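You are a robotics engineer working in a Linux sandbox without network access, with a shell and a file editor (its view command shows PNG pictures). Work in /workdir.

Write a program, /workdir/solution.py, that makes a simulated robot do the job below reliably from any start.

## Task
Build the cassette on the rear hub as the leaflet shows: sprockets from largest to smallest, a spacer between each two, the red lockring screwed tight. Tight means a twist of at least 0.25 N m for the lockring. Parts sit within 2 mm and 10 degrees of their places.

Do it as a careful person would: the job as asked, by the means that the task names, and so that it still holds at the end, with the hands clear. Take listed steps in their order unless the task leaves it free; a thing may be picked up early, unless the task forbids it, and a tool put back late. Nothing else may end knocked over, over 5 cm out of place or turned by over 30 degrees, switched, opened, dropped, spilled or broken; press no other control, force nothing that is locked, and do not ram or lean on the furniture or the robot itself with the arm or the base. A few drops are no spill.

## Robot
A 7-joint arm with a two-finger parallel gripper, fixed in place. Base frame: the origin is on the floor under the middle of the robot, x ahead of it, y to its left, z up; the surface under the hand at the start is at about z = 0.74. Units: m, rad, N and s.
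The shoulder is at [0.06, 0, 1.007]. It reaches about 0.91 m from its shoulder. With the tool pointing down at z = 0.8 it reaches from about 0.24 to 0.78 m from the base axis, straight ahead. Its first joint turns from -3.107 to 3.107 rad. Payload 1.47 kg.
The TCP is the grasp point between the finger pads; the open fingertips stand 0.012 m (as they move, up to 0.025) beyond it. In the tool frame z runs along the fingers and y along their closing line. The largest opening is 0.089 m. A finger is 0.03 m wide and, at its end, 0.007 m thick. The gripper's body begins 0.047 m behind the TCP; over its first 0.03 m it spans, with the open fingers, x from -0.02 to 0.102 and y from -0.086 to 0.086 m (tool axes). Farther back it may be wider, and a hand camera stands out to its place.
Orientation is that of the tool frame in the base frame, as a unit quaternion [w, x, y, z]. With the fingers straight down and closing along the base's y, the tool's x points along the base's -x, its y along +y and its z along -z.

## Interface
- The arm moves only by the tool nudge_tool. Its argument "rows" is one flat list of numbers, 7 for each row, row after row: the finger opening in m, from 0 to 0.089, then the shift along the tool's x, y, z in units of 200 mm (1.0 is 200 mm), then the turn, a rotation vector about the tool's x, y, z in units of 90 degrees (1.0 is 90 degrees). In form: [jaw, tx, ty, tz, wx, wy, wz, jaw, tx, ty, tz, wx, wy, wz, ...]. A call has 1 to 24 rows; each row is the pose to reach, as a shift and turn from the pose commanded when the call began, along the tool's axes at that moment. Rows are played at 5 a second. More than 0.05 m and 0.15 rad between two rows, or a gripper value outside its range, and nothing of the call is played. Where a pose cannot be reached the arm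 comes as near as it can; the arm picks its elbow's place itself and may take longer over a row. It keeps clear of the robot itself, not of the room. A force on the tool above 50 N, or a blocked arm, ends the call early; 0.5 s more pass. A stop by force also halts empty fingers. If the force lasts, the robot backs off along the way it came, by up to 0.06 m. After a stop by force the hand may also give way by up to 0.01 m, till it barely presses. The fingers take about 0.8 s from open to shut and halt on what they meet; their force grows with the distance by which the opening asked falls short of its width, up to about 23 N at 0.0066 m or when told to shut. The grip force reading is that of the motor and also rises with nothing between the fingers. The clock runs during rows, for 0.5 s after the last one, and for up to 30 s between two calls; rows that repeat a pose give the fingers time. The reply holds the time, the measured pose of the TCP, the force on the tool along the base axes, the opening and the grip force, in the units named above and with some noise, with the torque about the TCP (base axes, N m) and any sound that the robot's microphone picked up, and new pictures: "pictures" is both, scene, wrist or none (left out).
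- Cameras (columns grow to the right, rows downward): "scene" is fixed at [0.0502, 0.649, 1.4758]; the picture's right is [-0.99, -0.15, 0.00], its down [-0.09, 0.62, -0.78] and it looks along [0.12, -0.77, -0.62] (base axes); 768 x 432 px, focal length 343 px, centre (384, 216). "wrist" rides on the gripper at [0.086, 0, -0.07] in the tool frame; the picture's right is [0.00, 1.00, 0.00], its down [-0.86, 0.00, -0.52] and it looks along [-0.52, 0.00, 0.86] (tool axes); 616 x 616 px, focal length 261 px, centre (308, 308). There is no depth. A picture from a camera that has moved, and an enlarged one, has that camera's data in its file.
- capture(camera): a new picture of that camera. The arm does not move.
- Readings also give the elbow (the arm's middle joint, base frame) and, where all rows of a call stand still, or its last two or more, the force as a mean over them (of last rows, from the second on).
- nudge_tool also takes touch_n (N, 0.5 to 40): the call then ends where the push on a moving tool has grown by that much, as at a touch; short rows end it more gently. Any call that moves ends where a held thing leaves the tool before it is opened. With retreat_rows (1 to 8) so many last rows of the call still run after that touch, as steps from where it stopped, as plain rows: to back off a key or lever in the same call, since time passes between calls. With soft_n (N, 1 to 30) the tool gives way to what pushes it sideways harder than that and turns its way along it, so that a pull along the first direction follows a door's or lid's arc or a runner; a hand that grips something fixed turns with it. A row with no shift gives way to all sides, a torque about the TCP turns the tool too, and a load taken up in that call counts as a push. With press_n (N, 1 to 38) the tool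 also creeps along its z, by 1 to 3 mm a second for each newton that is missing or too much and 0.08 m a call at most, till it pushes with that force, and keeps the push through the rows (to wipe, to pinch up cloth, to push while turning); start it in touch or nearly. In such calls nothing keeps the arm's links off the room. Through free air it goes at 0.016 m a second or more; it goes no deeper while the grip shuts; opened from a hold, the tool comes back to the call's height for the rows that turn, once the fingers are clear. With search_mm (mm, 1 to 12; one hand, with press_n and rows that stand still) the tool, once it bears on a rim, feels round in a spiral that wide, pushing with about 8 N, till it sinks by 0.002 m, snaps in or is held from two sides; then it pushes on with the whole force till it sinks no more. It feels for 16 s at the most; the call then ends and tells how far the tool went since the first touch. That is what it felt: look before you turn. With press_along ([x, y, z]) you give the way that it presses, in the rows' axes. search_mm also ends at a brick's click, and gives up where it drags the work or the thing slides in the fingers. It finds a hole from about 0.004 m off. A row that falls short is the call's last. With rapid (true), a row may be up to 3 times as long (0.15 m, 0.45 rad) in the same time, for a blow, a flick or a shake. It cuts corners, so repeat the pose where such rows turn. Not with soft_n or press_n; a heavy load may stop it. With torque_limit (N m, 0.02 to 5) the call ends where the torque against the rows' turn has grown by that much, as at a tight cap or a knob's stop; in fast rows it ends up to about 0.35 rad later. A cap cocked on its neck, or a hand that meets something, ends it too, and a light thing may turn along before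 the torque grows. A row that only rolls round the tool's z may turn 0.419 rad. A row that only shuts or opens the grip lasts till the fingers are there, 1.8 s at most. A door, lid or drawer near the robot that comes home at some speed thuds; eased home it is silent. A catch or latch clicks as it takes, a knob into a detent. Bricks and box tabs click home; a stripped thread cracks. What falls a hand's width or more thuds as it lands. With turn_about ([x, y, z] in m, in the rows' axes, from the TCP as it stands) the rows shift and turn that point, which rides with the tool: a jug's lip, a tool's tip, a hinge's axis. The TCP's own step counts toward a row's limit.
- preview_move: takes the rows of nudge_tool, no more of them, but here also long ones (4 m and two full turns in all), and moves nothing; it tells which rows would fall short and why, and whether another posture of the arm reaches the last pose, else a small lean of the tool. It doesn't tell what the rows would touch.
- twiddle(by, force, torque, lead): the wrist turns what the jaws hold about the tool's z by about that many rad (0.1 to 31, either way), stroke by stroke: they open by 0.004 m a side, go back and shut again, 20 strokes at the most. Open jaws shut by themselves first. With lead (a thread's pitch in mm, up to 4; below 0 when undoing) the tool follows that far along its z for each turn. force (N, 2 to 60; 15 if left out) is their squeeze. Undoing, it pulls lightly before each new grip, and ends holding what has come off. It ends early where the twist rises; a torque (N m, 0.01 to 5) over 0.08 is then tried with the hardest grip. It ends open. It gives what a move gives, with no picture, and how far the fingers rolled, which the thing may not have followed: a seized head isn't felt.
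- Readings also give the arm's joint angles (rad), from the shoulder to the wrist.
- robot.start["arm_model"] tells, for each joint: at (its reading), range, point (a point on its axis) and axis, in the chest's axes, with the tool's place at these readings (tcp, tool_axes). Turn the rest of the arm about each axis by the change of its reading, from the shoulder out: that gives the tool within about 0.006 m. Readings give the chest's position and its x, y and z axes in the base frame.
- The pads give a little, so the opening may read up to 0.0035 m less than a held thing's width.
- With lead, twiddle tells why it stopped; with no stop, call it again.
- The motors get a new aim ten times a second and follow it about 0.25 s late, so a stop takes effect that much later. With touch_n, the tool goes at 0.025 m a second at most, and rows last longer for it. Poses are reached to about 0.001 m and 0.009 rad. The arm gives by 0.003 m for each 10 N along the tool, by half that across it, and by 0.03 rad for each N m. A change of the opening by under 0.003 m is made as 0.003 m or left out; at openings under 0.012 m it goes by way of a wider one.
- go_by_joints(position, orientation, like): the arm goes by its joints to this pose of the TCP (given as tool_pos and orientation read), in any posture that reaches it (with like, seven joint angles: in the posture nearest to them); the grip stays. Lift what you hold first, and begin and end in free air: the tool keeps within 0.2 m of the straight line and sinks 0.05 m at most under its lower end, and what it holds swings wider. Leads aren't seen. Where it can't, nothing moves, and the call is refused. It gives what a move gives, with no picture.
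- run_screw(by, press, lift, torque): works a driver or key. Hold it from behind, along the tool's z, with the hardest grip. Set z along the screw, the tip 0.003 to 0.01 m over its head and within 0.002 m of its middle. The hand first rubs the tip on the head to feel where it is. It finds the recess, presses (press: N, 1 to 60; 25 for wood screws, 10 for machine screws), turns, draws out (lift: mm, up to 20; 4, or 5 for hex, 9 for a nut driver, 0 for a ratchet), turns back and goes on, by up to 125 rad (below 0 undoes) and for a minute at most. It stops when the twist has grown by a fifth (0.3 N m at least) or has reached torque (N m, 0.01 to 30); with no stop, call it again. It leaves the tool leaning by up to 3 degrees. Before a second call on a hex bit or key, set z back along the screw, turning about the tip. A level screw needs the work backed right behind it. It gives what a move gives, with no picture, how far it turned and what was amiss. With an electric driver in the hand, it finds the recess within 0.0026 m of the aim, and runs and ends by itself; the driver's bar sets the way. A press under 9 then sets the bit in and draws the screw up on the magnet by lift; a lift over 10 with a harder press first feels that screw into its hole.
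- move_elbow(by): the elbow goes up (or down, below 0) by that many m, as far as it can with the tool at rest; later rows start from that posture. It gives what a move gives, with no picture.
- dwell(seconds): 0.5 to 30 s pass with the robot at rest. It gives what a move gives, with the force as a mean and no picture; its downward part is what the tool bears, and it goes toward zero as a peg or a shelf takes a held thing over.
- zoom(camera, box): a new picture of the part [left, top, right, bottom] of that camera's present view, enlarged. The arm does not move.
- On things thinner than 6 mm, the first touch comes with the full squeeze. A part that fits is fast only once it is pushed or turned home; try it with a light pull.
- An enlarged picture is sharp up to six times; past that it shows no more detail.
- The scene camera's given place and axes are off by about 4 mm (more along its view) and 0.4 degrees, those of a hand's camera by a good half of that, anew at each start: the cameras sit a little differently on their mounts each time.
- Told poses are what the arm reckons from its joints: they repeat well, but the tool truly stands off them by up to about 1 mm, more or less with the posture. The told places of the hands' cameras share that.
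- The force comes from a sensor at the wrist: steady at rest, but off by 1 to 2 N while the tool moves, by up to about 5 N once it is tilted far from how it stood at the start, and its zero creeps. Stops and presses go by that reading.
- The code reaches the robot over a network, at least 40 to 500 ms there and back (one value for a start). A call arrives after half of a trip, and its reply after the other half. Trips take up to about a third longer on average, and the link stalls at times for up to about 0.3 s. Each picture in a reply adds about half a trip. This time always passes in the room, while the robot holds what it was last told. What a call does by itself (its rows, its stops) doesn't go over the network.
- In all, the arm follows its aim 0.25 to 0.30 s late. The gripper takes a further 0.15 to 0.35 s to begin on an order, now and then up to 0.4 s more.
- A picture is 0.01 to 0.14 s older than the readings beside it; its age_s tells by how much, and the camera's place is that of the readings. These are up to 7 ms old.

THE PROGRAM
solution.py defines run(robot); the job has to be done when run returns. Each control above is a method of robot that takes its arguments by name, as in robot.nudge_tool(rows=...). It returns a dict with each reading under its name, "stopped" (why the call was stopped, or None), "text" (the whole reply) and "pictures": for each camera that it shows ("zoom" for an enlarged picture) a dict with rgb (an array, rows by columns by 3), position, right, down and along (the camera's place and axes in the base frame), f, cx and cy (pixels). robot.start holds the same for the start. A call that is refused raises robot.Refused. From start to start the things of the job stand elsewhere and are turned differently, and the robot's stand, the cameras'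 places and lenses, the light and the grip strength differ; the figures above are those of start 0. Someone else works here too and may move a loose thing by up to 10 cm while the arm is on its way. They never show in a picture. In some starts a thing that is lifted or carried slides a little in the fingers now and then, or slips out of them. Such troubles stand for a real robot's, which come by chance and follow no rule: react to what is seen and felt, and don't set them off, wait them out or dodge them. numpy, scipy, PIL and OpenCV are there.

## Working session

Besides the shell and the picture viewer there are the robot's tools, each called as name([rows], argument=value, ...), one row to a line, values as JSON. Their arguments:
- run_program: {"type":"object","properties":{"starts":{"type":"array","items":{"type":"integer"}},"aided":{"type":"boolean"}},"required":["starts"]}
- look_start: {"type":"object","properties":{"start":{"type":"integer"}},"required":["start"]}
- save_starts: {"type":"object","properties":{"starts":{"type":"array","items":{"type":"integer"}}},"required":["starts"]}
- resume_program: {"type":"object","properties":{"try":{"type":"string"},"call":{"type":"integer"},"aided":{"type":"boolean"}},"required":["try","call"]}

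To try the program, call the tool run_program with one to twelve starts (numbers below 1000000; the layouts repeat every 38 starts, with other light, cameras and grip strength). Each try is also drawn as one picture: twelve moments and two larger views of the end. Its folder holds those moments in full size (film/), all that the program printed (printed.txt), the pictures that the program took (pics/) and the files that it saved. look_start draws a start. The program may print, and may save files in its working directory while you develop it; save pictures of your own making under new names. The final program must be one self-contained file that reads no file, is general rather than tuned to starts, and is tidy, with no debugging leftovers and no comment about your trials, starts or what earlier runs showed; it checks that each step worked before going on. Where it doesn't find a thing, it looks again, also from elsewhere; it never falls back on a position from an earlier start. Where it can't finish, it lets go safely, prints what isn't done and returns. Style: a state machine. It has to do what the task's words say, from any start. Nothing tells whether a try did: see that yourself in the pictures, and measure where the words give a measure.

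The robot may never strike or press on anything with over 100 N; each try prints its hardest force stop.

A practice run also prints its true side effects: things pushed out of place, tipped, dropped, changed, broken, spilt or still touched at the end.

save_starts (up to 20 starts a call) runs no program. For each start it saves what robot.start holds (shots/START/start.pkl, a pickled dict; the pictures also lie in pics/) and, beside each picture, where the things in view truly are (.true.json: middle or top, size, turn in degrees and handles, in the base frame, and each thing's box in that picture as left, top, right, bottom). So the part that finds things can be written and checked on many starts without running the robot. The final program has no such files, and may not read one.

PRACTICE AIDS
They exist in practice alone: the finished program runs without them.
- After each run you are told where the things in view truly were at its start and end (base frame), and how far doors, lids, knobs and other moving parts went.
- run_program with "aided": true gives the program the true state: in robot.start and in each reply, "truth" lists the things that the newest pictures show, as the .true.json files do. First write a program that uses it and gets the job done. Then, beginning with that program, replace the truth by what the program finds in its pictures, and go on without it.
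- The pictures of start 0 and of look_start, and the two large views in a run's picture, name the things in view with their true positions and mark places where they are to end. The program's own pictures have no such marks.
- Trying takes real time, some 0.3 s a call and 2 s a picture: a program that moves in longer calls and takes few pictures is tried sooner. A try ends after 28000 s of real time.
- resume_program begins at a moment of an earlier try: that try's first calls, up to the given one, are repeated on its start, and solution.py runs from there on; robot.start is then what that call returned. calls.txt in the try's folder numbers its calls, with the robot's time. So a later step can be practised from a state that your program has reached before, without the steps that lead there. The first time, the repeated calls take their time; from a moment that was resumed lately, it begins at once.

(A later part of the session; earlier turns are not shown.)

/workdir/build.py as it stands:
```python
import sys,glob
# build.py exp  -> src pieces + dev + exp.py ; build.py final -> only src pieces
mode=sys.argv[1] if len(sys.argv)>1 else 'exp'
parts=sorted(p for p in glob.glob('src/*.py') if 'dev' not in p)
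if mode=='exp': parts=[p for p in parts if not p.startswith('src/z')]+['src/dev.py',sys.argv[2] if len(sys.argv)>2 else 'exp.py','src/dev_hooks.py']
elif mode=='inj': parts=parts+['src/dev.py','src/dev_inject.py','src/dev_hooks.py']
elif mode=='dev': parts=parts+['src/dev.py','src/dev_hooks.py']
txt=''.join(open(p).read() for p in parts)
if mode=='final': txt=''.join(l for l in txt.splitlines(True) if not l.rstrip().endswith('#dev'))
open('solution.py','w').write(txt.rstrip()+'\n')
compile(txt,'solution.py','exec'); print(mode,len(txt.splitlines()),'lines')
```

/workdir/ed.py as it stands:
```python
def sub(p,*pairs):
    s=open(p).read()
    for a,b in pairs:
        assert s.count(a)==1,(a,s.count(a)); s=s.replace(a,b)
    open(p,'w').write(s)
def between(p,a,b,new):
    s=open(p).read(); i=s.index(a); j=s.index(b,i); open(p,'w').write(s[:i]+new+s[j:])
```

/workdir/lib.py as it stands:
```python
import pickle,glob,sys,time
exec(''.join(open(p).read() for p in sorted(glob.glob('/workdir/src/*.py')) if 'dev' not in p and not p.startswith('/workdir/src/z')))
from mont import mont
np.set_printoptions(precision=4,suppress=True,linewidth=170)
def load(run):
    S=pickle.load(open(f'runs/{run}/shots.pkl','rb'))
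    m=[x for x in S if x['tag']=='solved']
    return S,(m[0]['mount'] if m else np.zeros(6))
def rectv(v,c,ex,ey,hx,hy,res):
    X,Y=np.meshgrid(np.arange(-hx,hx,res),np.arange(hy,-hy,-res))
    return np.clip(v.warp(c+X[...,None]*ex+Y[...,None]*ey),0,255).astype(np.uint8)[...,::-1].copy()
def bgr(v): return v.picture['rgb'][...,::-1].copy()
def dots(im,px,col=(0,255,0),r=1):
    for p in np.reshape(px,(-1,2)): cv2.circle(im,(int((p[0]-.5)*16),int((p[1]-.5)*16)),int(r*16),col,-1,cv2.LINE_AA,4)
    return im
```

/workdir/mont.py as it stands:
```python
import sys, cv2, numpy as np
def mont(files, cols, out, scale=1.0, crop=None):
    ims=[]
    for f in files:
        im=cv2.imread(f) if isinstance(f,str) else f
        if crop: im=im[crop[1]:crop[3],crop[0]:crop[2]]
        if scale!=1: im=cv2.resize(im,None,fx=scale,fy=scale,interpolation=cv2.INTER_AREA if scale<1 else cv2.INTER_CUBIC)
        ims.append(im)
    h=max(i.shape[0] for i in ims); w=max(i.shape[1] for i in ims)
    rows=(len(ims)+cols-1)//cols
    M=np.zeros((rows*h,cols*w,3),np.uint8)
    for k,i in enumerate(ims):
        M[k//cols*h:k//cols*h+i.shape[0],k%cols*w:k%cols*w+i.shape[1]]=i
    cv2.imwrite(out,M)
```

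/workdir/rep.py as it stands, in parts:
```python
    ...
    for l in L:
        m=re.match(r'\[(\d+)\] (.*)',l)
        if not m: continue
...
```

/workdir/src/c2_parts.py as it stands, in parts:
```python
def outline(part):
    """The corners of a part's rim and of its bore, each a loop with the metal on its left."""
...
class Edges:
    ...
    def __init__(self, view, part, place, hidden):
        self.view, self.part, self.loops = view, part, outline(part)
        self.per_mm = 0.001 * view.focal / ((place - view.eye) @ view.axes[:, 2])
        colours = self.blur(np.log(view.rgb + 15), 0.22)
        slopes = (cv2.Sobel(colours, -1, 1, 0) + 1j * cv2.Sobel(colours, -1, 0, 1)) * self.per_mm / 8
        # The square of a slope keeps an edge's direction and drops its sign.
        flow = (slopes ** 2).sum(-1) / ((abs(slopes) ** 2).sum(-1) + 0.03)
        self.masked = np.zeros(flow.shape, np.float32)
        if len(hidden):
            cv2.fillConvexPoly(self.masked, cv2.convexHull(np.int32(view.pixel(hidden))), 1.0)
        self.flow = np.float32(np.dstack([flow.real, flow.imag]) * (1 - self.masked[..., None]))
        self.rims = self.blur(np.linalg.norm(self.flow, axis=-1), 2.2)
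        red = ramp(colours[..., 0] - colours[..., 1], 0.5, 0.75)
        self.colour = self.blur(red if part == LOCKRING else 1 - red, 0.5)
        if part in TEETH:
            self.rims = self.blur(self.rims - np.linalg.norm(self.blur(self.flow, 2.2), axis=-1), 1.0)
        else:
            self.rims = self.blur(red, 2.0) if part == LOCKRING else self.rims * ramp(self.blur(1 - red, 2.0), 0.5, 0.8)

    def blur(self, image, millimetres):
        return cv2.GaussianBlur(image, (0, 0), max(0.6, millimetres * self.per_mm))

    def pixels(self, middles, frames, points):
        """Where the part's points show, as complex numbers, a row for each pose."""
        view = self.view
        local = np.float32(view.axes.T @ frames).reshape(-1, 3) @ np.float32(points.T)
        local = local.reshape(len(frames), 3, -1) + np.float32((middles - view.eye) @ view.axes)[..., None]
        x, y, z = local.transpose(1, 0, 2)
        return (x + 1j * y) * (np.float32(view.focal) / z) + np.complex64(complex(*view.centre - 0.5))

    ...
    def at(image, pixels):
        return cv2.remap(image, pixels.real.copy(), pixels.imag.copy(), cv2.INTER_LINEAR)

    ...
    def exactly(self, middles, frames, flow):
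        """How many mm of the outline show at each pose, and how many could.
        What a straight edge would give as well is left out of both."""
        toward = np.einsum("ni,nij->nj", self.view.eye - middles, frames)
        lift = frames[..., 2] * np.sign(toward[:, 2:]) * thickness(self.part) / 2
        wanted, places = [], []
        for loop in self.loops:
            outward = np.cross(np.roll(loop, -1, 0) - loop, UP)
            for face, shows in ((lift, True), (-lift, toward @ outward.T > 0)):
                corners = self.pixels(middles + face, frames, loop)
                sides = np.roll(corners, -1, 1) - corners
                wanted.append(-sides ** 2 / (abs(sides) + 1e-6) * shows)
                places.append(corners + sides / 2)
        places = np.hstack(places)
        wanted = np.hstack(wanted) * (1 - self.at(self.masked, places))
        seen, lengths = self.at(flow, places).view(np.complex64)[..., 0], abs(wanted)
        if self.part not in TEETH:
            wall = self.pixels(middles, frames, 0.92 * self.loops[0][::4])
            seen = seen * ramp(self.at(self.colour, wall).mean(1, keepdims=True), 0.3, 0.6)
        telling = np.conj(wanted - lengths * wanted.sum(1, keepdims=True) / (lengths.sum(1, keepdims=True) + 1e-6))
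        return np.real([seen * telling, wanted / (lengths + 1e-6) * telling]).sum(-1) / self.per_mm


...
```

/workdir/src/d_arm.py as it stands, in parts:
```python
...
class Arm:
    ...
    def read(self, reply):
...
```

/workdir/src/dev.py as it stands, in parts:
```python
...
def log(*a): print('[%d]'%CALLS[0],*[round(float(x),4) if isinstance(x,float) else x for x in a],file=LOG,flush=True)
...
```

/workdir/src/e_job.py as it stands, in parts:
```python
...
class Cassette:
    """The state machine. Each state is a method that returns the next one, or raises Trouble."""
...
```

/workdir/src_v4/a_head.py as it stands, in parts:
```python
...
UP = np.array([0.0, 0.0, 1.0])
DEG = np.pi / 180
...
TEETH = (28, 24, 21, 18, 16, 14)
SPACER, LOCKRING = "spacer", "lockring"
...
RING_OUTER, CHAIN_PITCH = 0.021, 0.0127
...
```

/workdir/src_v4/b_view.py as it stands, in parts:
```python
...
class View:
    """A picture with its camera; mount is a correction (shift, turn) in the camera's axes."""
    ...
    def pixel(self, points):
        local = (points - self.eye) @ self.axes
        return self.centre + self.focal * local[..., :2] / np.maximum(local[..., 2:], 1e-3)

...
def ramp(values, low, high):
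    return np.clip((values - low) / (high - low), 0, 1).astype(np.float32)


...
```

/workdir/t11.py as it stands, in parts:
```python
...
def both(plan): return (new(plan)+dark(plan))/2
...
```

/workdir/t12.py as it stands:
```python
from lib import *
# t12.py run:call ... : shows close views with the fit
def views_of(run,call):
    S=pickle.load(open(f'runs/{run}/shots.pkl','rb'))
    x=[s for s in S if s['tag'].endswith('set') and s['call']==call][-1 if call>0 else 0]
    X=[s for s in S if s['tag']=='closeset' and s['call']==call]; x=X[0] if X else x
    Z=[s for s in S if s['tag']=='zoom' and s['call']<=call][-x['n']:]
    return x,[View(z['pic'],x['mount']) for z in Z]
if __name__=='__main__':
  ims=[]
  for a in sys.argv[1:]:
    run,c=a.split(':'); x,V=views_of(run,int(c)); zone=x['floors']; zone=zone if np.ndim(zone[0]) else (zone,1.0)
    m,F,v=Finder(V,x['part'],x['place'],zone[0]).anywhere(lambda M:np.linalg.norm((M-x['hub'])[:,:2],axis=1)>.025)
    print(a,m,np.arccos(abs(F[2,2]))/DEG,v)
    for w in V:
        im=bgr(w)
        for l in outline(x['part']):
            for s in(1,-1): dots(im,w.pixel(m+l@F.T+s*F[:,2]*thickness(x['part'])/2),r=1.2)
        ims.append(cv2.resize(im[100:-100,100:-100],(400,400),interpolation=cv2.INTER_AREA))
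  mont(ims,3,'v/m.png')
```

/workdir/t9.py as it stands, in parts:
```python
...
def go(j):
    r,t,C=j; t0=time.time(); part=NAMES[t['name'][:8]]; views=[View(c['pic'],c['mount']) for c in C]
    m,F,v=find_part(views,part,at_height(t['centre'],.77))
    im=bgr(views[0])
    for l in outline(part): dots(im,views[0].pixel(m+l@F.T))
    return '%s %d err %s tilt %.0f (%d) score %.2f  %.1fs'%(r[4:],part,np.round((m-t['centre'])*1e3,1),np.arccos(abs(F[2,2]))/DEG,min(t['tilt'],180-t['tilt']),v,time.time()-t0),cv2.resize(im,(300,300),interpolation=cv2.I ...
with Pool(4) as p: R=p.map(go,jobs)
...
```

View /workdir/v/m.png

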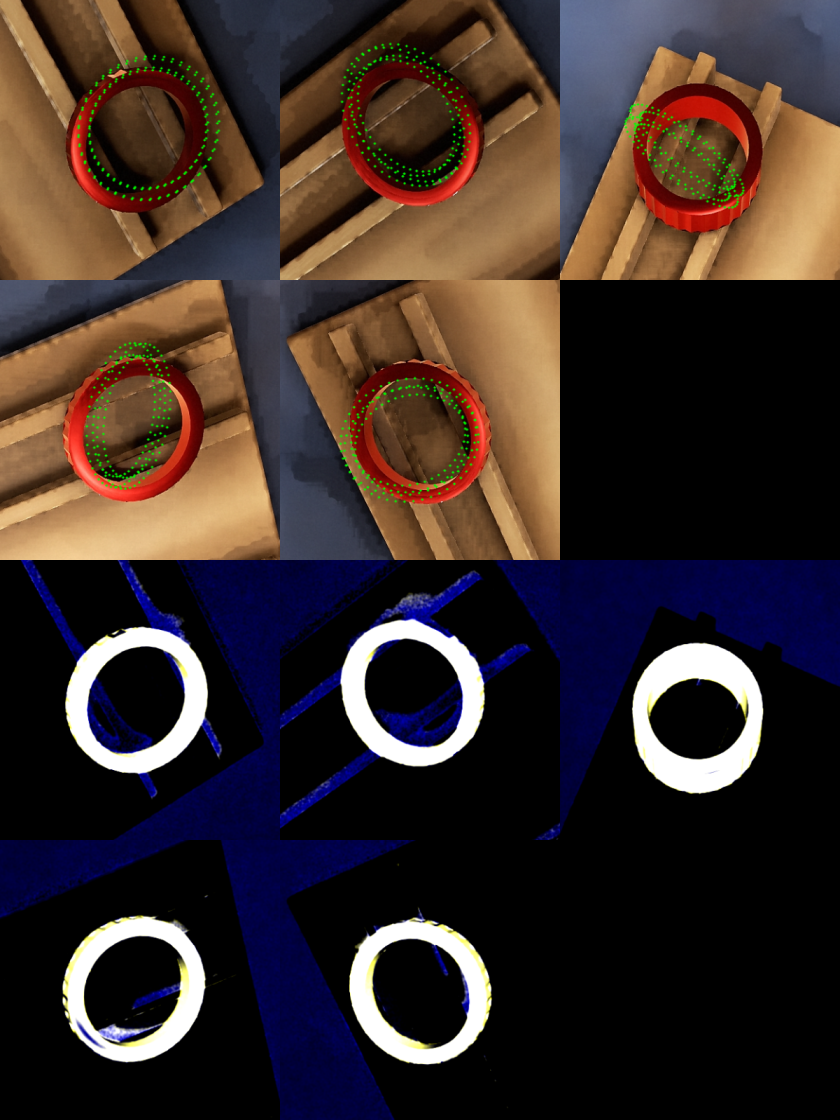

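```bash
cd /workdir && python3 - <<'E'
from ed import *
between('src/c2_parts.py','        wanted, places = [], []\n','        telling = np.conj','''        ring, wanted, seen = self.part not in TEETH, [], []
        for loop in self.loops:
            wall_shows = toward @ np.cross(np.roll(loop, -1, 0) - loop, UP).T > 0
            for face, shows in ((lift, ~wall_shows if ring else True), (-lift, wall_shows)):
                corners = self.pixels(middles + face, frames, loop)
                sides = np.roll(corners, -1, 1) - corners
                wanted.append(-sides ** 2 / (abs(sides) + 1e-6) * shows * self.at(self.open, corners))
                seen.append(self.at(flow, corners + sides / 2).view(np.complex64)[..., 0])
                if ring:
                    wall = loop * (RING_OUTER - 0.0018) / np.linalg.norm(loop[0])
                    seen[-1] *= self.at(self.colour, self.pixels(middles + face, frames, wall))
        wanted, seen = np.hstack(wanted), np.hstack(seen)
        lengths = abs(wanted)
''')
sub('src/c2_parts.py',
('''        self.masked = np.zeros(flow.shape, np.float32)
        if len(hidden):
            cv2.fillConvexPoly(self.masked, cv2.convexHull(np.int32(view.pixel(hidden))), 1.0)
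        self.flow = np.float32(np.dstack([flow.real, flow.imag]) * (1 - self.masked[..., None]))
''','''        self.open = np.ones(flow.shape, np.float32)
        if len(hidden):
            cv2.fillConvexPoly(self.open, cv2.convexHull(np.int32(view.pixel(hidden))), 0.0)
        self.flow = np.float32(np.dstack([flow.real, flow.imag]) * self.open[..., None])
'''),
('''        self.colour = self.blur(red if part == LOCKRING else 1 - red, 0.5)
''','''        self.colour = red if part == LOCKRING else ramp(colours[..., 2] - colours[..., 0], -0.5, -0.3)
'''),
('''        What a straight edge would give as well is left out of both."""''','''        What a straight edge would give as well is left out of both.
        Of a ring only the silhouette counts, where it has the ring's colour."""'''))
E
for i in 1 2 3; do python3 t12.py 050_start126:99 050_start126:123 050_start126:223 038_start76:92 038_start79:374 038_start79:539 050_start125:157 051_start118:343 050_start147:383 050_start126:95; echo; done
```

```text
050_start126:99 [ 0.5161 -0.2839  0.7596] 0.9762117173044912 0.7046181317432931
050_start126:123 [ 0.5806 -0.3741  0.7601] 0.14201092884071145 0.7202383573806866
050_start126:223 [ 0.5852 -0.3059  0.76  ] 1.0765834398315288 0.682777842998693
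038_start76:92 [ 0.6482 -0.3472  0.7592] 0.6075406024274127 0.6926235681176486
038_start79:374 [ 0.6284 -0.2029  0.7411] 1.0520966619111112 0.6114063255842054
038_start79:539 [ 0.6163 -0.3606  0.7574] 17.648464371245442 0.6624620403292464
050_start125:157 [ 0.6282 -0.0871  0.7597] 73.15925371574998 0.1672693507647498
051_start118:343 [ 0.6515 -0.441   0.7547] 31.95598532051581 0.11684565518235786
050_start147:383 [ 0.5893 -0.4702  0.7615] 1.2228171609531182 0.6156389003415521
050_start126:95 [ 0.5723 -0.219   0.8788] 68.1227373659449 0.21576880475427962

050_start126:99 [ 0.5165 -0.2837  0.7589] 8.778615581668682 0.5747629403461042
050_start126:123 [ 0.5806 -0.3741  0.7603] 0.8156883767922867 0.7189566920599745
050_start126:223 [ 0.5852 -0.3059  0.7601] 0.8024073501299593 0.6740607140642233
038_start76:92 [ 0.6481 -0.3473  0.7592] 0.3273222596916211 0.6945647985318312
038_start79:374 [ 0.6283 -0.2029  0.7409] 0.6174748930524119 0.611350010489869
038_start79:539 [ 0.6163 -0.3606  0.7574] 17.6299791140762 0.6628208747450399
050_start125:157 [ 0.6254 -0.0955  0.7707] 72.14754927295313 0.17351130173911933
051_start118:343 [ 0.6501 -0.4465  0.7496] 24.097915053995163 0.13311729805037875
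050_start147:383 [ 0.5893 -0.4702  0.7615] 1.3163446235087777 0.6154697436356642
050_start126:95 [ 0.5724 -0.2187  0.8777] 67.81907048441005 0.2165470776260359

050_start126:99 [ 0.5162 -0.2839  0.7596] 2.6410730726008493 0.695508012186376
050_start126:123 [ 0.5806 -0.3741  0.7601] 1.5114942569368535 0.7162971767715207
050_start126:223 [ 0.5852 -0.3059  0.7601] 1.4029518496147142 0.6827247943293963
038_start76:92 [ 0.6482 -0.3472  0.7592] 0.5496519946947426 0.690755265423792
038_start79:374 [ 0.6283 -0.2029  0.7412] 1.4912206267165553 0.6116691682418989
038_start79:539 [ 0.6163 -0.3606  0.7573] 17.83715457078579 0.6613647767510644
050_start125:157 [ 0.6253 -0.0953  0.776 ] 70.72623981678487 0.1609584345963455
051_start118:343 [ 0.6517 -0.4419  0.7563] 34.3774826670168 0.1112484986010028
050_start147:383 [ 0.5893 -0.4702  0.7614] 1.3649045142154903 0.6167796783757089
050_start126:95 [ 0.5723 -0.2189  0.8786] 67.92523477615747 0.21593710055679088
```

```bash
cd /workdir && python3 build.py inj
```

```text
inj 1598 lines
```

run_program(starts=[125,126,118,135,120,128], aided=true)

```text
start 125: the program ran to its end; ended at 1365 s after 566 calls; force stops 0; side effects: none; picture: runs/052_start125/film.png
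truly, at the start (base frame, m): twenty-eight tooth sprocket middle [0.526, 0.34, 0.806], turned -124.0 degrees; sprocket spacer middle [0.598, 0.082, 0.759], turned -110.0 degrees; twenty-four tooth sprocket middle [0.596, 0.444, 0.798], turned -124.0 degrees; sprocket spacer middle [0.572, 0.012, 0.759], turned -110.0 degrees; twenty-one tooth sprocket middle [0.555, 0.472, 0.793], turned -124.0 degrees; sprocket spacer middle [0.546, -0.058, 0.759], turned -110.0 degrees; eighteen tooth sprocket middle [0.485, 0.368, 0.787], turned -124.0 degrees; sprocket spacer middle [0.67, 0.056, 0.759], turned -110.0 degrees; sixteen tooth sprocket middle [0.445, 0.395, 0.783], turned -124.0 degrees; sprocket spacer middle [0.644, -0.015, 0.759], turned -110.0 degrees; fourteen tooth sprocket middle [0.515, 0.498, 0.779], turned -124.0 degrees; lockring middle [0.618, -0.085, 0.761], turned -110.0 degrees; spacer board middle [0.608, -0.001, 0.748], turned -110.0 degrees
truly, at the end (base frame, m): twenty-eight tooth sprocket middle [0.61, 0.2, 0.859], turned -170.0 degrees; twenty-four tooth sprocket middle [0.61, 0.2, 0.864], turned -171.0 degrees; twenty-one tooth sprocket middle [0.61, 0.2, 0.87], turned -169.0 degrees; eighteen tooth sprocket middle [0.61, 0.2, 0.875], turned -169.0 degrees; sixteen tooth sprocket middle [0.61, 0.2, 0.881], turned -170.0 degrees; fourteen tooth sprocket middle [0.61, 0.201, 0.886], turned -169.0 degrees; lockring middle [0.61, 0.2, 0.892], turned 44.0 degrees; leaflet middle [0.847, 0.121, 0.873], turned -85.0 degrees; spacer board middle [0.608, -0.001, 0.748], turned -110.0 degrees; sprocket rack middle [0.52, 0.417, 0.751], turned -124.0 degrees
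spacer: it slipped out of the fingers (test)
spacer: it has shifted in the fingers
14-tooth sprocket: it slipped out of the fingers
The cassette is built and its lockring is tight.

start 126: the program ran to its end; ended at 1045 s after 427 calls; force stops 0; side effects: none; picture: runs/052_start126/film.png
truly, at the start (base frame, m): twenty-eight tooth sprocket middle [0.516, -0.094, 0.806], turned -126.0 degrees; sprocket spacer middle [0.516, -0.285, 0.759], turned -98.0 degrees; twenty-four tooth sprocket middle [0.589, 0.007, 0.798], turned -126.0 degrees; sprocket spacer middle [0.505, -0.359, 0.759], turned -98.0 degrees; twenty-one tooth sprocket middle [0.549, 0.036, 0.793], turned -126.0 degrees; sprocket spacer middle [0.494, -0.433, 0.759], turned -98.0 degrees; eighteen tooth sprocket middle [0.476, -0.066, 0.787], turned -126.0 degrees; sprocket spacer middle [0.591, -0.296, 0.759], turned -98.0 degrees; sixteen tooth sprocket middle [0.437, -0.038, 0.783], turned -126.0 degrees; sprocket spacer middle [0.58, -0.37, 0.759], turned -98.0 degrees; fourteen tooth sprocket middle [0.51, 0.064, 0.779], turned -126.0 degrees; lockring middle [0.57, -0.444, 0.761], turned -98.0 degrees; sprocket rack middle [0.513, -0.018, 0.751], turned -126.0 degrees
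truly, at the end (base frame, m): twenty-eight tooth sprocket middle [0.61, -0.15, 0.859], turned 150.0 degrees; sprocket spacer middle [0.519, -0.285, 0.759], turned -99.0 degrees; twenty-four tooth sprocket middle [0.589, 0.007, 0.798], turned -126.0 degrees; sprocket spacer middle [0.596, -0.125, 0.881], turned 38.0 degrees; twenty-one tooth sprocket middle [0.549, 0.036, 0.793], turned -126.0 degrees; sprocket spacer middle [0.513, -0.363, 0.759], turned -73.0 degrees; eighteen tooth sprocket middle [0.476, -0.066, 0.787], turned -126.0 degrees; sprocket spacer middle [0.594, -0.297, 0.759], turned -99.0 degrees; sixteen tooth sprocket middle [0.437, -0.038, 0.783], turned -126.0 degrees; sprocket spacer middle [0.583, -0.371, 0.759], turned -99.0 degrees; fourteen tooth sprocket middle [0.51, 0.064, 0.779], turned -126.0 degrees; lockring middle [0.572, -0.445, 0.761], turned -99.0 degrees; spacer board middle [0.546, -0.365, 0.748], turned -99.0 degrees; leaflet middle [0.875, -0.229, 0.873], turned -103.0 degrees; sprocket rack middle [0.513, -0.018, 0.751], turned -126.0 degrees
spacer: it is not in its place
spacer: it has shifted in the fingers
spacer: it has shifted in the fingers
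spacer: it is not in its place
spacer: its bore does not find the axle
spacer: its bore does not find the axle
spacer: its bore does not find the axle
spacer: its bore does not find the axle
spacer: its bore does not find the axle
spacer: its bore does not find the axle
spacer: its bore does not find the axle
spacer: its bore does not find the axle
Not done: spacer, 24-tooth sprocket, spacer, 21-tooth sprocket, spacer, 18-tooth sprocket, spacer, 16-tooth sprocket, spacer, 14-tooth sprocket, lockring.

start 118: the program ran to its end; ended at 1033 s after 493 calls; force stops 0; side effects: none; picture: runs/052_start118/film.png
truly, at the start (base frame, m): twenty-eight tooth sprocket middle [0.725, -0.084, 0.806], turned -109.0 degrees; sprocket spacer middle [0.485, -0.336, 0.759], turned -61.0 degrees; twenty-four tooth sprocket middle [0.766, 0.034, 0.798], turned -109.0 degrees; sprocket spacer middle [0.521, -0.402, 0.759], turned -61.0 degrees; twenty-one tooth sprocket middle [0.719, 0.051, 0.793], turned -109.0 degrees; sprocket spacer middle [0.557, -0.468, 0.759], turned -61.0 degrees; eighteen tooth sprocket middle [0.679, -0.068, 0.787], turned -109.0 degrees; sprocket spacer middle [0.551, -0.3, 0.759], turned -61.0 degrees; sixteen tooth sprocket middle [0.633, -0.052, 0.783], turned -109.0 degrees; sprocket spacer middle [0.587, -0.365, 0.759], turned -61.0 degrees; fourteen tooth sprocket middle [0.674, 0.066, 0.779], turned -109.0 degrees; lockring middle [0.624, -0.431, 0.761], turned -61.0 degrees
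truly, at the end (base frame, m): twenty-eight tooth sprocket middle [0.66, -0.25, 0.859], turned 113.0 degrees; sprocket spacer middle [0.665, -0.257, 0.889], turned 14.0 degrees; twenty-four tooth sprocket middle [0.766, 0.034, 0.798], turned -110.0 degrees; sprocket spacer middle [0.66, -0.249, 0.898], turned -122.0 degrees; twenty-one tooth sprocket middle [0.719, 0.051, 0.793], turned -110.0 degrees; sprocket spacer middle [0.661, -0.251, 0.887], turned 15.0 degrees; eighteen tooth sprocket middle [0.679, -0.068, 0.787], turned -110.0 degrees; sprocket spacer middle [0.551, -0.3, 0.759], turned -61.0 degrees; sixteen tooth sprocket middle [0.633, -0.052, 0.783], turned -109.0 degrees; sprocket spacer middle [0.588, -0.365, 0.759], turned -61.0 degrees; fourteen tooth sprocket middle [0.674, 0.066, 0.779], turned -109.0 degrees; lockring middle [0.624, -0.431, 0.761], turned -61.0 degrees; spacer board middle [0.554, -0.384, 0.748], turned -61.0 degrees; leaflet middle [0.949, -0.308, 0.873], turned -98.0 degrees; sprocket rack middle [0.7, -0.011, 0.751], turned -109.0 degrees
spacer: it slipped out of the fingers (test)
spacer: it has shifted in the fingers
spacer: it has shifted in the fingers
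spacer: it is not in its place
spacer: it is not in its place
spacer: the fingers met something
spacer: it is not in its place
spacer: it is not in its place
Not done: spacer, 24-tooth sprocket, spacer, 21-tooth sprocket, spacer, 18-tooth sprocket, spacer, 16-tooth sprocket, spacer, 14-tooth sprocket, lockring.

start 135: the program ran to its end; ended at 1287 s after 563 calls; force stops 0; side effects: none; picture: runs/052_start135/film.png
truly, at the start (base frame, m): twenty-eight tooth sprocket middle [0.315, 0.596, 0.806], turned -11.0 degrees; sprocket spacer middle [0.49, 0.312, 0.759], turned -41.0 degrees; twenty-four tooth sprocket middle [0.192, 0.618, 0.798], turned -11.0 degrees; sprocket spacer middle [0.547, 0.263, 0.759], turned -41.0 degrees; twenty-one tooth sprocket middle [0.183, 0.569, 0.793], turned -11.0 degrees; sprocket spacer middle [0.604, 0.214, 0.759], turned -41.0 degrees; eighteen tooth sprocket middle [0.306, 0.547, 0.787], turned -11.0 degrees; sprocket spacer middle [0.54, 0.369, 0.759], turned -41.0 degrees; sixteen tooth sprocket middle [0.298, 0.5, 0.783], turned -10.0 degrees; sprocket spacer middle [0.596, 0.32, 0.759], turned -41.0 degrees; fourteen tooth sprocket middle [0.175, 0.522, 0.779], turned -10.0 degrees; lockring middle [0.653, 0.272, 0.761], turned -41.0 degrees; spacer board middle [0.572, 0.292, 0.748], turned -41.0 degrees
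truly, at the end (base frame, m): 
spacer: it slipped out of the fingers (test)
spacer: it slipped out of the fingers (test)
spacer: it slipped out of the fingers (test)
spacer: it has shifted in the fingers
spacer: it has shifted in the fingers
spacer: it is not in its place
spacer: the hand cannot get at it
spacer: the hand cannot get at it
spacer: the hand met something
spacer: the hand cannot get at it
spacer: the hand cannot get at it
Not done: spacer, 18-tooth sprocket, spacer, 16-tooth sprocket, spacer, 14-tooth sprocket, lockring.

start 120: the program ran to its end; ended at 1181 s after 625 calls; force stops 0; side effects: none; picture: runs/052_start120/film.png
truly, at the start (base frame, m): twenty-eight tooth sprocket middle [0.65, 0.066, 0.806], turned -81.0 degrees; sprocket spacer middle [0.435, -0.301, 0.759], turned -65.0 degrees; twenty-four tooth sprocket middle [0.631, 0.189, 0.798], turned -81.0 degrees; sprocket spacer middle [0.466, -0.369, 0.759], turned -65.0 degrees; twenty-one tooth sprocket middle [0.582, 0.181, 0.793], turned -81.0 degrees; sprocket spacer middle [0.498, -0.437, 0.759], turned -65.0 degrees; eighteen tooth sprocket middle [0.602, 0.058, 0.787], turned -81.0 degrees; sprocket spacer middle [0.503, -0.268, 0.759], turned -65.0 degrees; sixteen tooth sprocket middle [0.554, 0.05, 0.783], turned -81.0 degrees; sprocket spacer middle [0.535, -0.336, 0.759], turned -65.0 degrees; fourteen tooth sprocket middle [0.534, 0.174, 0.779], turned -81.0 degrees; lockring middle [0.567, -0.404, 0.761], turned -65.0 degrees
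truly, at the end (base frame, m): twenty-eight tooth sprocket middle [0.61, -0.15, 0.859], turned 150.0 degrees; twenty-four tooth sprocket middle [0.61, -0.15, 0.864], turned 150.0 degrees; sprocket spacer middle [0.477, -0.372, 0.759], turned -68.0 degrees; twenty-one tooth sprocket middle [0.61, -0.15, 0.87], turned 150.0 degrees; eighteen tooth sprocket middle [0.61, -0.15, 0.876], turned 150.0 degrees; sprocket spacer middle [0.658, -0.236, 0.742], turned -38.0 degrees; sixteen tooth sprocket middle [0.554, 0.05, 0.783], turned -81.0 degrees; fourteen tooth sprocket middle [0.534, 0.174, 0.779], turned -81.0 degrees; lockring middle [0.573, -0.408, 0.761], turned -65.0 degrees; spacer board middle [0.506, -0.356, 0.748], turned -65.0 degrees
spacer: it slipped out of the fingers (test)
spacer: it slipped out of the fingers (test)
spacer: it has shifted in the fingers
spacer: it slipped out of the fingers (test)
spacer: it is not in sight
spacer: it is not in its place
spacer: it is not in sight
Not done: spacer, 16-tooth sprocket, spacer, 14-tooth sprocket, lockring.

start 128: the program ran to its end; ended at 2821 s after 1231 calls; force stops 0; side effects: none; picture: runs/052_start128/film.png
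truly, at the start (base frame, m): twenty-eight tooth sprocket middle [0.527, 0.427, 0.806], turned -105.0 degrees; sprocket spacer middle [0.53, 0.221, 0.759], turned -89.0 degrees; twenty-four tooth sprocket middle [0.559, 0.548, 0.798], turned -105.0 degrees; sprocket spacer middle [0.531, 0.146, 0.759], turned -89.0 degrees; twenty-one tooth sprocket middle [0.511, 0.56, 0.793], turned -105.0 degrees; sprocket spacer middle [0.531, 0.071, 0.759], turned -89.0 degrees; eighteen tooth sprocket middle [0.48, 0.439, 0.787], turned -105.0 degrees; sprocket spacer middle [0.606, 0.222, 0.759], turned -89.0 degrees; sixteen tooth sprocket middle [0.433, 0.452, 0.783], turned -105.0 degrees; sprocket spacer middle [0.607, 0.147, 0.759], turned -89.0 degrees; fourteen tooth sprocket middle [0.465, 0.573, 0.779], turned -105.0 degrees; lockring middle [0.608, 0.072, 0.761], turned -89.0 degrees
truly, at the end (base frame, m): twenty-eight tooth sprocket middle [0.61, 0.4, 0.859], turned -172.0 degrees; twenty-four tooth sprocket middle [0.61, 0.4, 0.864], turned -172.0 degrees; twenty-one tooth sprocket middle [0.61, 0.401, 0.87], turned -171.0 degrees; eighteen tooth sprocket middle [0.61, 0.4, 0.875], turned -172.0 degrees; sixteen tooth sprocket middle [0.61, 0.4, 0.881], turned -171.0 degrees; fourteen tooth sprocket middle [0.61, 0.4, 0.886], turned -169.0 degrees; lockring middle [0.61, 0.4, 0.892], turned 58.0 degrees; sprocket rack middle [0.497, 0.497, 0.751], turned -105.0 degrees; leaflet middle [0.857, 0.391, 0.873], turned -74.0 degrees; spacer board middle [0.57, 0.146, 0.748], turned -90.0 degrees
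spacer: it slipped out of the fingers (test)
spacer: it slipped out of the fingers (test)
spacer: it has shifted in the fingers
spacer: it has shifted in the fingers
spacer: it is not in its place
spacer: it is not in its place
spacer: it is not in its place
18-tooth sprocket: the axle is not felt in its bore
18-tooth sprocket: the axle is not felt in its bore
spacer: it slipped out of the fingers (test)
spacer: the fingers met something
spacer: the fingers met something
spacer: the fingers did not close on it
spacer: it is not in sight
spacer: it is not in its place
spacer: the hand met something
spacer: the hand met something
spacer: it slipped out of the fingers (test)
The cassette is built and its lockring is tight.
```

```bash
cd /workdir
cat > rep2.py <<'E'
import sys,re
# rep2.py run [from] [to]: compact log
L=open(f'runs/{sys.argv[1]}/log.txt').read().replace('\n ',' ').splitlines(); a=int(sys.argv[2]) if len(sys.argv)>2 else 0; b=int(sys.argv[3]) if len(sys.argv)>3 else 9999
out=[]
for l in L:
    m=re.match(r'\[(\d+)\] (.*)',l)
    if not m or not a<=int(m[1])<=b or m[2].startswith(('snap','survey','rack','sprocket','ring','rubbed')): continue
    t=re.sub(r'\s+',' ',m[2]).replace('[ ','[').replace(' ]',']').replace('0.','.').replace('spacer','s').replace('TROUBLE','T!').replace(' out of the fingers','')
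    if t.startswith('pressed'): t='gap%.1f'%(float(t.split()[1])*1e3)
    elif t.startswith('lowered'): t='low%.1f'%(float(t.split()[1])*1e3)
    elif t.startswith('held'): t='w%.1f'%(float(t.split()[1])*1e3)
    elif t.startswith('felt'): t=t[:t.index(']')+1]+'r%.1f/%.1f'%tuple(float(x)*1e3 for x in t[t.index(']')+1:].split())
    elif t.startswith('T!'): t=t[:t.index('[')]
    out.append(('\n[%s]'%m[1] if t.startswith('==') else '[%s]'%m[1] if t[0] in '!T' else '')+t)
print(' '.join(out))
E
python3 rep2.py 052_start126 50 300; python3 rep2.py 052_start118 50 400
```

```text
gap0.3 
[51]== part s grip [. . -1.] -99.0 .0327 w41.3 low49.9 felt [.5 .4 .]r13.1/0.2 [74]!OFFSET .0029 low42.0 low42.0 gap11.4 gap10.8 gap14.2 [91]T! check_ring it is not in its place  
[94]== part s [96]!true [([.605, -.146, .886], 46), ([.58, -.37, .759], 0)] [100]!glimpse s [.6038 -.1967 .903] .1765 [104]!glimpse s [.5915 -.295 .7589] .5655 [108]!close s [.5914 -.2951 .7589] .1776 .7019 grip [. . -1.] -99.0 .0327 w41.3 low49.6 felt [.6 .4 .]r9.8/1.4 felt [1.9 -1.7 -.]r10.5/1.1 felt [1.6 -2. .]r9.6/1.5 [138]T! fit_flat it has shifted in the fingers  
[146]== part s grip [. . -1.] -99.0 .0327 w41.3 low49.2 felt [1.7 -1.6 .]r10.7/1.0 felt [4.1 -1.4 .]r9.5/1.6 felt [2.5 -3.9 -.]r8.9/1.9 [178]T! fit_flat it has shifted in the fingers  
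[186]== part s grip [. . -1.] -99.0 .0327 w41.3 low50.1 felt [3.2 -2.5 .]r9.1/1.8 felt [4.1 -1.7 .]r9.1/1.8 felt [4.2 -1.8 .]r9.1/1.8 low46.1 gap35.2 gap15.8 gap23.1 [232]T! check_ring it is not in its place  
[235]== part s [237]!true [([.599, -.134, .88], 64), ([.607, -.144, .886], 46), ([.58, -.37, .759], 0)] [241]!glimpse s [.6059 -.1424 .8781] .3313 [245]!close s [.6077 -.1443 .8863] 42.9116 .4271 grip [.0397 .0171 -.9991] -66.7036 .0077 w40.8 
[259]== part s grip [. . -1.] -99.0 .0327 w42.0 low55.4 [272]T! carry_flat its bore does not find the axle  
[280]== part s grip [. . -1.] -99.0 .0327 w42.0 low55.4 [293]T! carry_flat its bore does not find the axle 
low26.1 gap0.1 
[60]== part s grip [. . -1.] -63.0 .0327 w41.2 [75]!DROP 2.7676 [.6517 -.2579 .9591] [75]T! carry_flat it slipped (test)  
[77]== part s [79]!true [([.663, -.255, .886], 45)] [85]!glimpse s [.646 -.2994 .9063] .1247 [91]!glimpse s [.6096 -.0939 .7534] .1611 [95]!close s [.6108 -.0941 .7543] 36.8913 .1221 [99]!glimpse s [.5003 -.3015 .7547] .1385 [103]!close s [.4843 -.3367 .7589] 1.7218 .5932 grip [. . -1.] -63.0 .0327 w41.7 low49.3 felt [-.7 2.4 .]r10.7/1.0 felt [-1.8 -3.1 -.]r10.6/1.0 felt [-2.2 -3.3 -.]r11.2/0.8 [135]T! fit_flat it has shifted in the fingers  
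[143]== part s grip [. . -1.] -63.0 .0327 w41.2 low49.7 felt [-2.6 -1. .]r10.9/0.9 felt [-.6 1.1 .]r9.1/1.8 felt [.1 1.1 .]r8.6/2.1 [176]T! fit_flat it has shifted in the fingers  
[184]== part s grip [. . -1.] -63.0 .0327 w41.2 low49.5 felt [-2.9 .2 -.]r9.9/1.4 felt [-2.2 -. -.]r10.6/1.0 felt [1.4 .7 .]r9.4/1.7 low44.9 gap34.8 gap34.8 gap34.8 [229]T! check_ring it is not in its place  
[232]== part s [234]!true [([.66, -.249, .897], 2), ([.659, -.256, .886], 44)] [240]!glimpse s [.659 -.2498 .8977] .7391 [246]!close s [.659 -.2501 .8977] 3.9263 .7134 grip [.0022 -.0014 -1.] -123.0103 .0131 w42.3 low49.1 felt [-3.6 2.2 -.3]r11.3/0.7 felt [1.3 .6 .1]r11.7/0.5 low44.2 felt [-.2 . -.]r11.8/0.4 low44.1 gap10.5 gap10.9 gap37.7 [295]T! check_ring it is not in its place  
[298]== part s [300]!true [([.686, -.254, .881], 90), ([.659, -.256, .886], 46)] [306]!glimpse s [.5945 -.2216 .879] .2027 [312]!glimpse s [.609 -.0954 .7546] .1696 [316]!close s [.6091 -.0942 .756] 45.4058 .1289 [320]!glimpse s [.5049 -.298 .7451] .1082 [326]!glimpse s [.6094 -.0938 .7543] .1543 [330]!close s [.612 -.0946 .7546] 29.0719 .1197 [351]!glimpse s [.6111 -.0933 .7526] .193 [351]!glimpse s [.6819 .109 .7536] .1419 [351]!glimpse s [.4839 -.3371 .7583] .4992 [355]!close s [.4846 -.3366 .7545] 21.8893 .4751 grip [.0238 -.0272 -.9993] -138.8291 .027 [360]!floor .0058 [360]T! pick_lying the fingers met something  
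[363]== part s [365]!true [([.686, -.254, .881], 90), ([.659, -.256, .886], 46)] [369]!close s [.4834 -.3373 .7591] .9954 .6872 grip [. . -1.] -63.0 .0327 w41.2 low49.9 felt [-4.4 -3.6 -.]r10.2/1.3 felt [.6 -1.7 .]r10.9/0.9 [396]!axle not felt low40.7
```

```bash
cd /workdir && grep -h survey runs/05[012]*/log.txt | cut -c1-100 | awk '{print $(NF-1),$NF}' | sort | uniq -c; cat > t13.py <<'E'
from lib import *
from multiprocessing import Pool
cv2.setNumThreads(1)
def cases(pattern):
    out=[]
    for d in sorted(glob.glob(f'runs/{pattern}_start*')):
        S=pickle.load(open(d+'/shots.pkl','rb'))
        for i,x in enumerate(S):
            if x['tag'].endswith('set') and x['part'] not in TEETH and np.ndim(x['floors'][1]):
                if S[i-1]['tag']!='zoom' or S[i-2]['tag']=='zoom' and x['n']>1 and S[i-2]['call']==S[i-1]['call']-1: continue
                x=dict(x,run=d[5:],pics=[z['pic'] for z in S[:i] if z['tag']=='zoom'][-x['n']:]); out.append(x)
    return out
def job_of(x):
    J=Cassette.__new__(Cassette); J.hub,J.top,J.done,J.rings=x['hub'],x['top'],x['done'],x['rings']; return J
def fit(x):
    V=[View(p,x['mount']) for p in x['pics']]; t0=time.time(); m,F,v=job_of(x).fit(V,x['place'],x['floors']); return m,F,v,time.time()-t0
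def draw(x,m,F):
    ims=[]
    for p in x['pics']:
        w=View(p,x['mount']); im=bgr(w)
        for l in outline(x['part']): dots(im,w.pixel(m+l@F.T),r=1.2)
        for c,t in x['true']: dots(im,w.pixel(np.array(c)),(0,0,255),3)
        im=cv2.resize(im[80:-80,80:-80],(300,300),interpolation=cv2.INTER_AREA); cv2.putText(im,f"{x['run'][9:]} {x['call']}",(4,16),0,.55,(0,255,0),2); ims.append(im)
    return ims+[np.zeros((300,300,3),np.uint8)]*(3-len(ims))
if __name__=='__main__':
    C=[x for x in cases(sys.argv[1]) if (x['floors'][1][0]==0)==(sys.argv[2]=='hub')]
    with Pool(2) as p: R=p.map(fit,C)
    ims=[]
    for x,(m,F,v,t) in zip(C,R):
        T=[(np.array(c),min(a,180-a)) for c,a in x['true'] if np.linalg.norm(np.array(c)-x['place'])<(.25 if x['tag'][0]=='w' and sys.argv[2]!='hub' else .08) and (c[2]>.8)==(sys.argv[2]=='hub')]
        c,a=min(T,key=lambda t:np.linalg.norm(t[0]-m)) if T else (None,None); bad=c is not None and np.linalg.norm(c-m)>.004
        print(x['run'][9:],x['call'],x['tag'][0],x['part'][0],x['done'],'score %.2f'%v,'none' if c is None else 'rel %s err %.1f tilt %.0f (%d)'%(np.round((c-x['hub'])*1e3),np.linalg.norm(c-m)*1e3,np.arccos(abs(F[2,2]))/DEG,a),'BAD'*bool(bad),'%.0fs'%t)
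        if bad or c is None and v>.3: ims+=draw(x,m,F)
    if ims: mont(ims[:24],6,'v/m.png')
E
python3 t13.py 052 hub
```

```text
     22 5 1
118 85 w s 1 score 0.21 rel [ 3. -5. 33.] err 76.4 tilt 76 (45) BAD 8s
118 240 w s 1 score 0.74 rel [ 0.  1. 44.] err 1.7 tilt 3 (2)  7s
118 246 c s 1 score 0.72 rel [ 0.  1. 44.] err 1.5 tilt 3 (2)  7s
118 306 w s 1 score 0.17 rel [-1. -6. 33.] err 63.8 tilt 53 (46) BAD 8s
118 422 w s 1 score 0.69 rel [44. 12.  9.] err 0.5 tilt 1 (0)  8s
118 428 c s 1 score 0.68 rel [44. 12.  9.] err 0.4 tilt 1 (0)  7s
120 72 w s 1 score 0.22 none  4s
120 171 w s 3 score 0.21 none  4s
120 323 w s 5 score 0.23 none  5s
120 497 w s 7 score 0.22 none  4s
120 568 w s 7 score 0.22 none  4s
125 162 w s 3 score 0.20 none  4s
126 100 w s 1 score 0.20 rel [-5.  4. 34.] err 56.9 tilt 82 (46) BAD 5s
126 241 w s 1 score 0.34 rel [-3.  6. 34.] err 28.3 tilt 53 (46) BAD 4s
126 245 c s 1 score 0.34 rel [-11.  16.  28.] err 6.6 tilt 46 (64) BAD 4s
128 144 w s 3 score 0.13 none  8s
128 265 w s 5 score 0.18 rel [ 1. -7. 35.] err 58.0 tilt 82 (44) BAD 7s
128 410 w s 5 score 0.71 rel [-0. -0. 45.] err 1.5 tilt 5 (2)  8s
128 416 c s 5 score 0.70 rel [-0. -0. 45.] err 1.6 tilt 4 (2)  7s
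128 487 w s 5 score 0.72 rel [-0.  1. 45.] err 1.4 tilt 1 (0)  7s
128 493 c s 5 score 0.69 rel [-0.  1. 45.] err 1.2 tilt 1 (0)  8s
128 552 w s 5 score 0.72 rel [ 1.  1. 45.] err 0.6 tilt 1 (0)  8s
128 558 c s 5 score 0.70 rel [ 1.  1. 45.] err 0.8 tilt 1 (0)  7s
128 758 w s 7 score 0.15 none  8s
128 790 w s 7 score 0.16 none  7s
128 938 w s 9 score 0.16 none  8s
128 1005 w s 9 score 0.14 none  8s
128 1062 w s 9 score 0.16 none  8s
135 77 w s 1 score 0.14 none  8s
135 203 w s 3 score 0.18 none  7s
135 330 w s 5 score 0.17 rel [-6.  2. 35.] err 56.6 tilt 54 (41) BAD 6s
135 518 w s 5 score 0.14 none  4s
```

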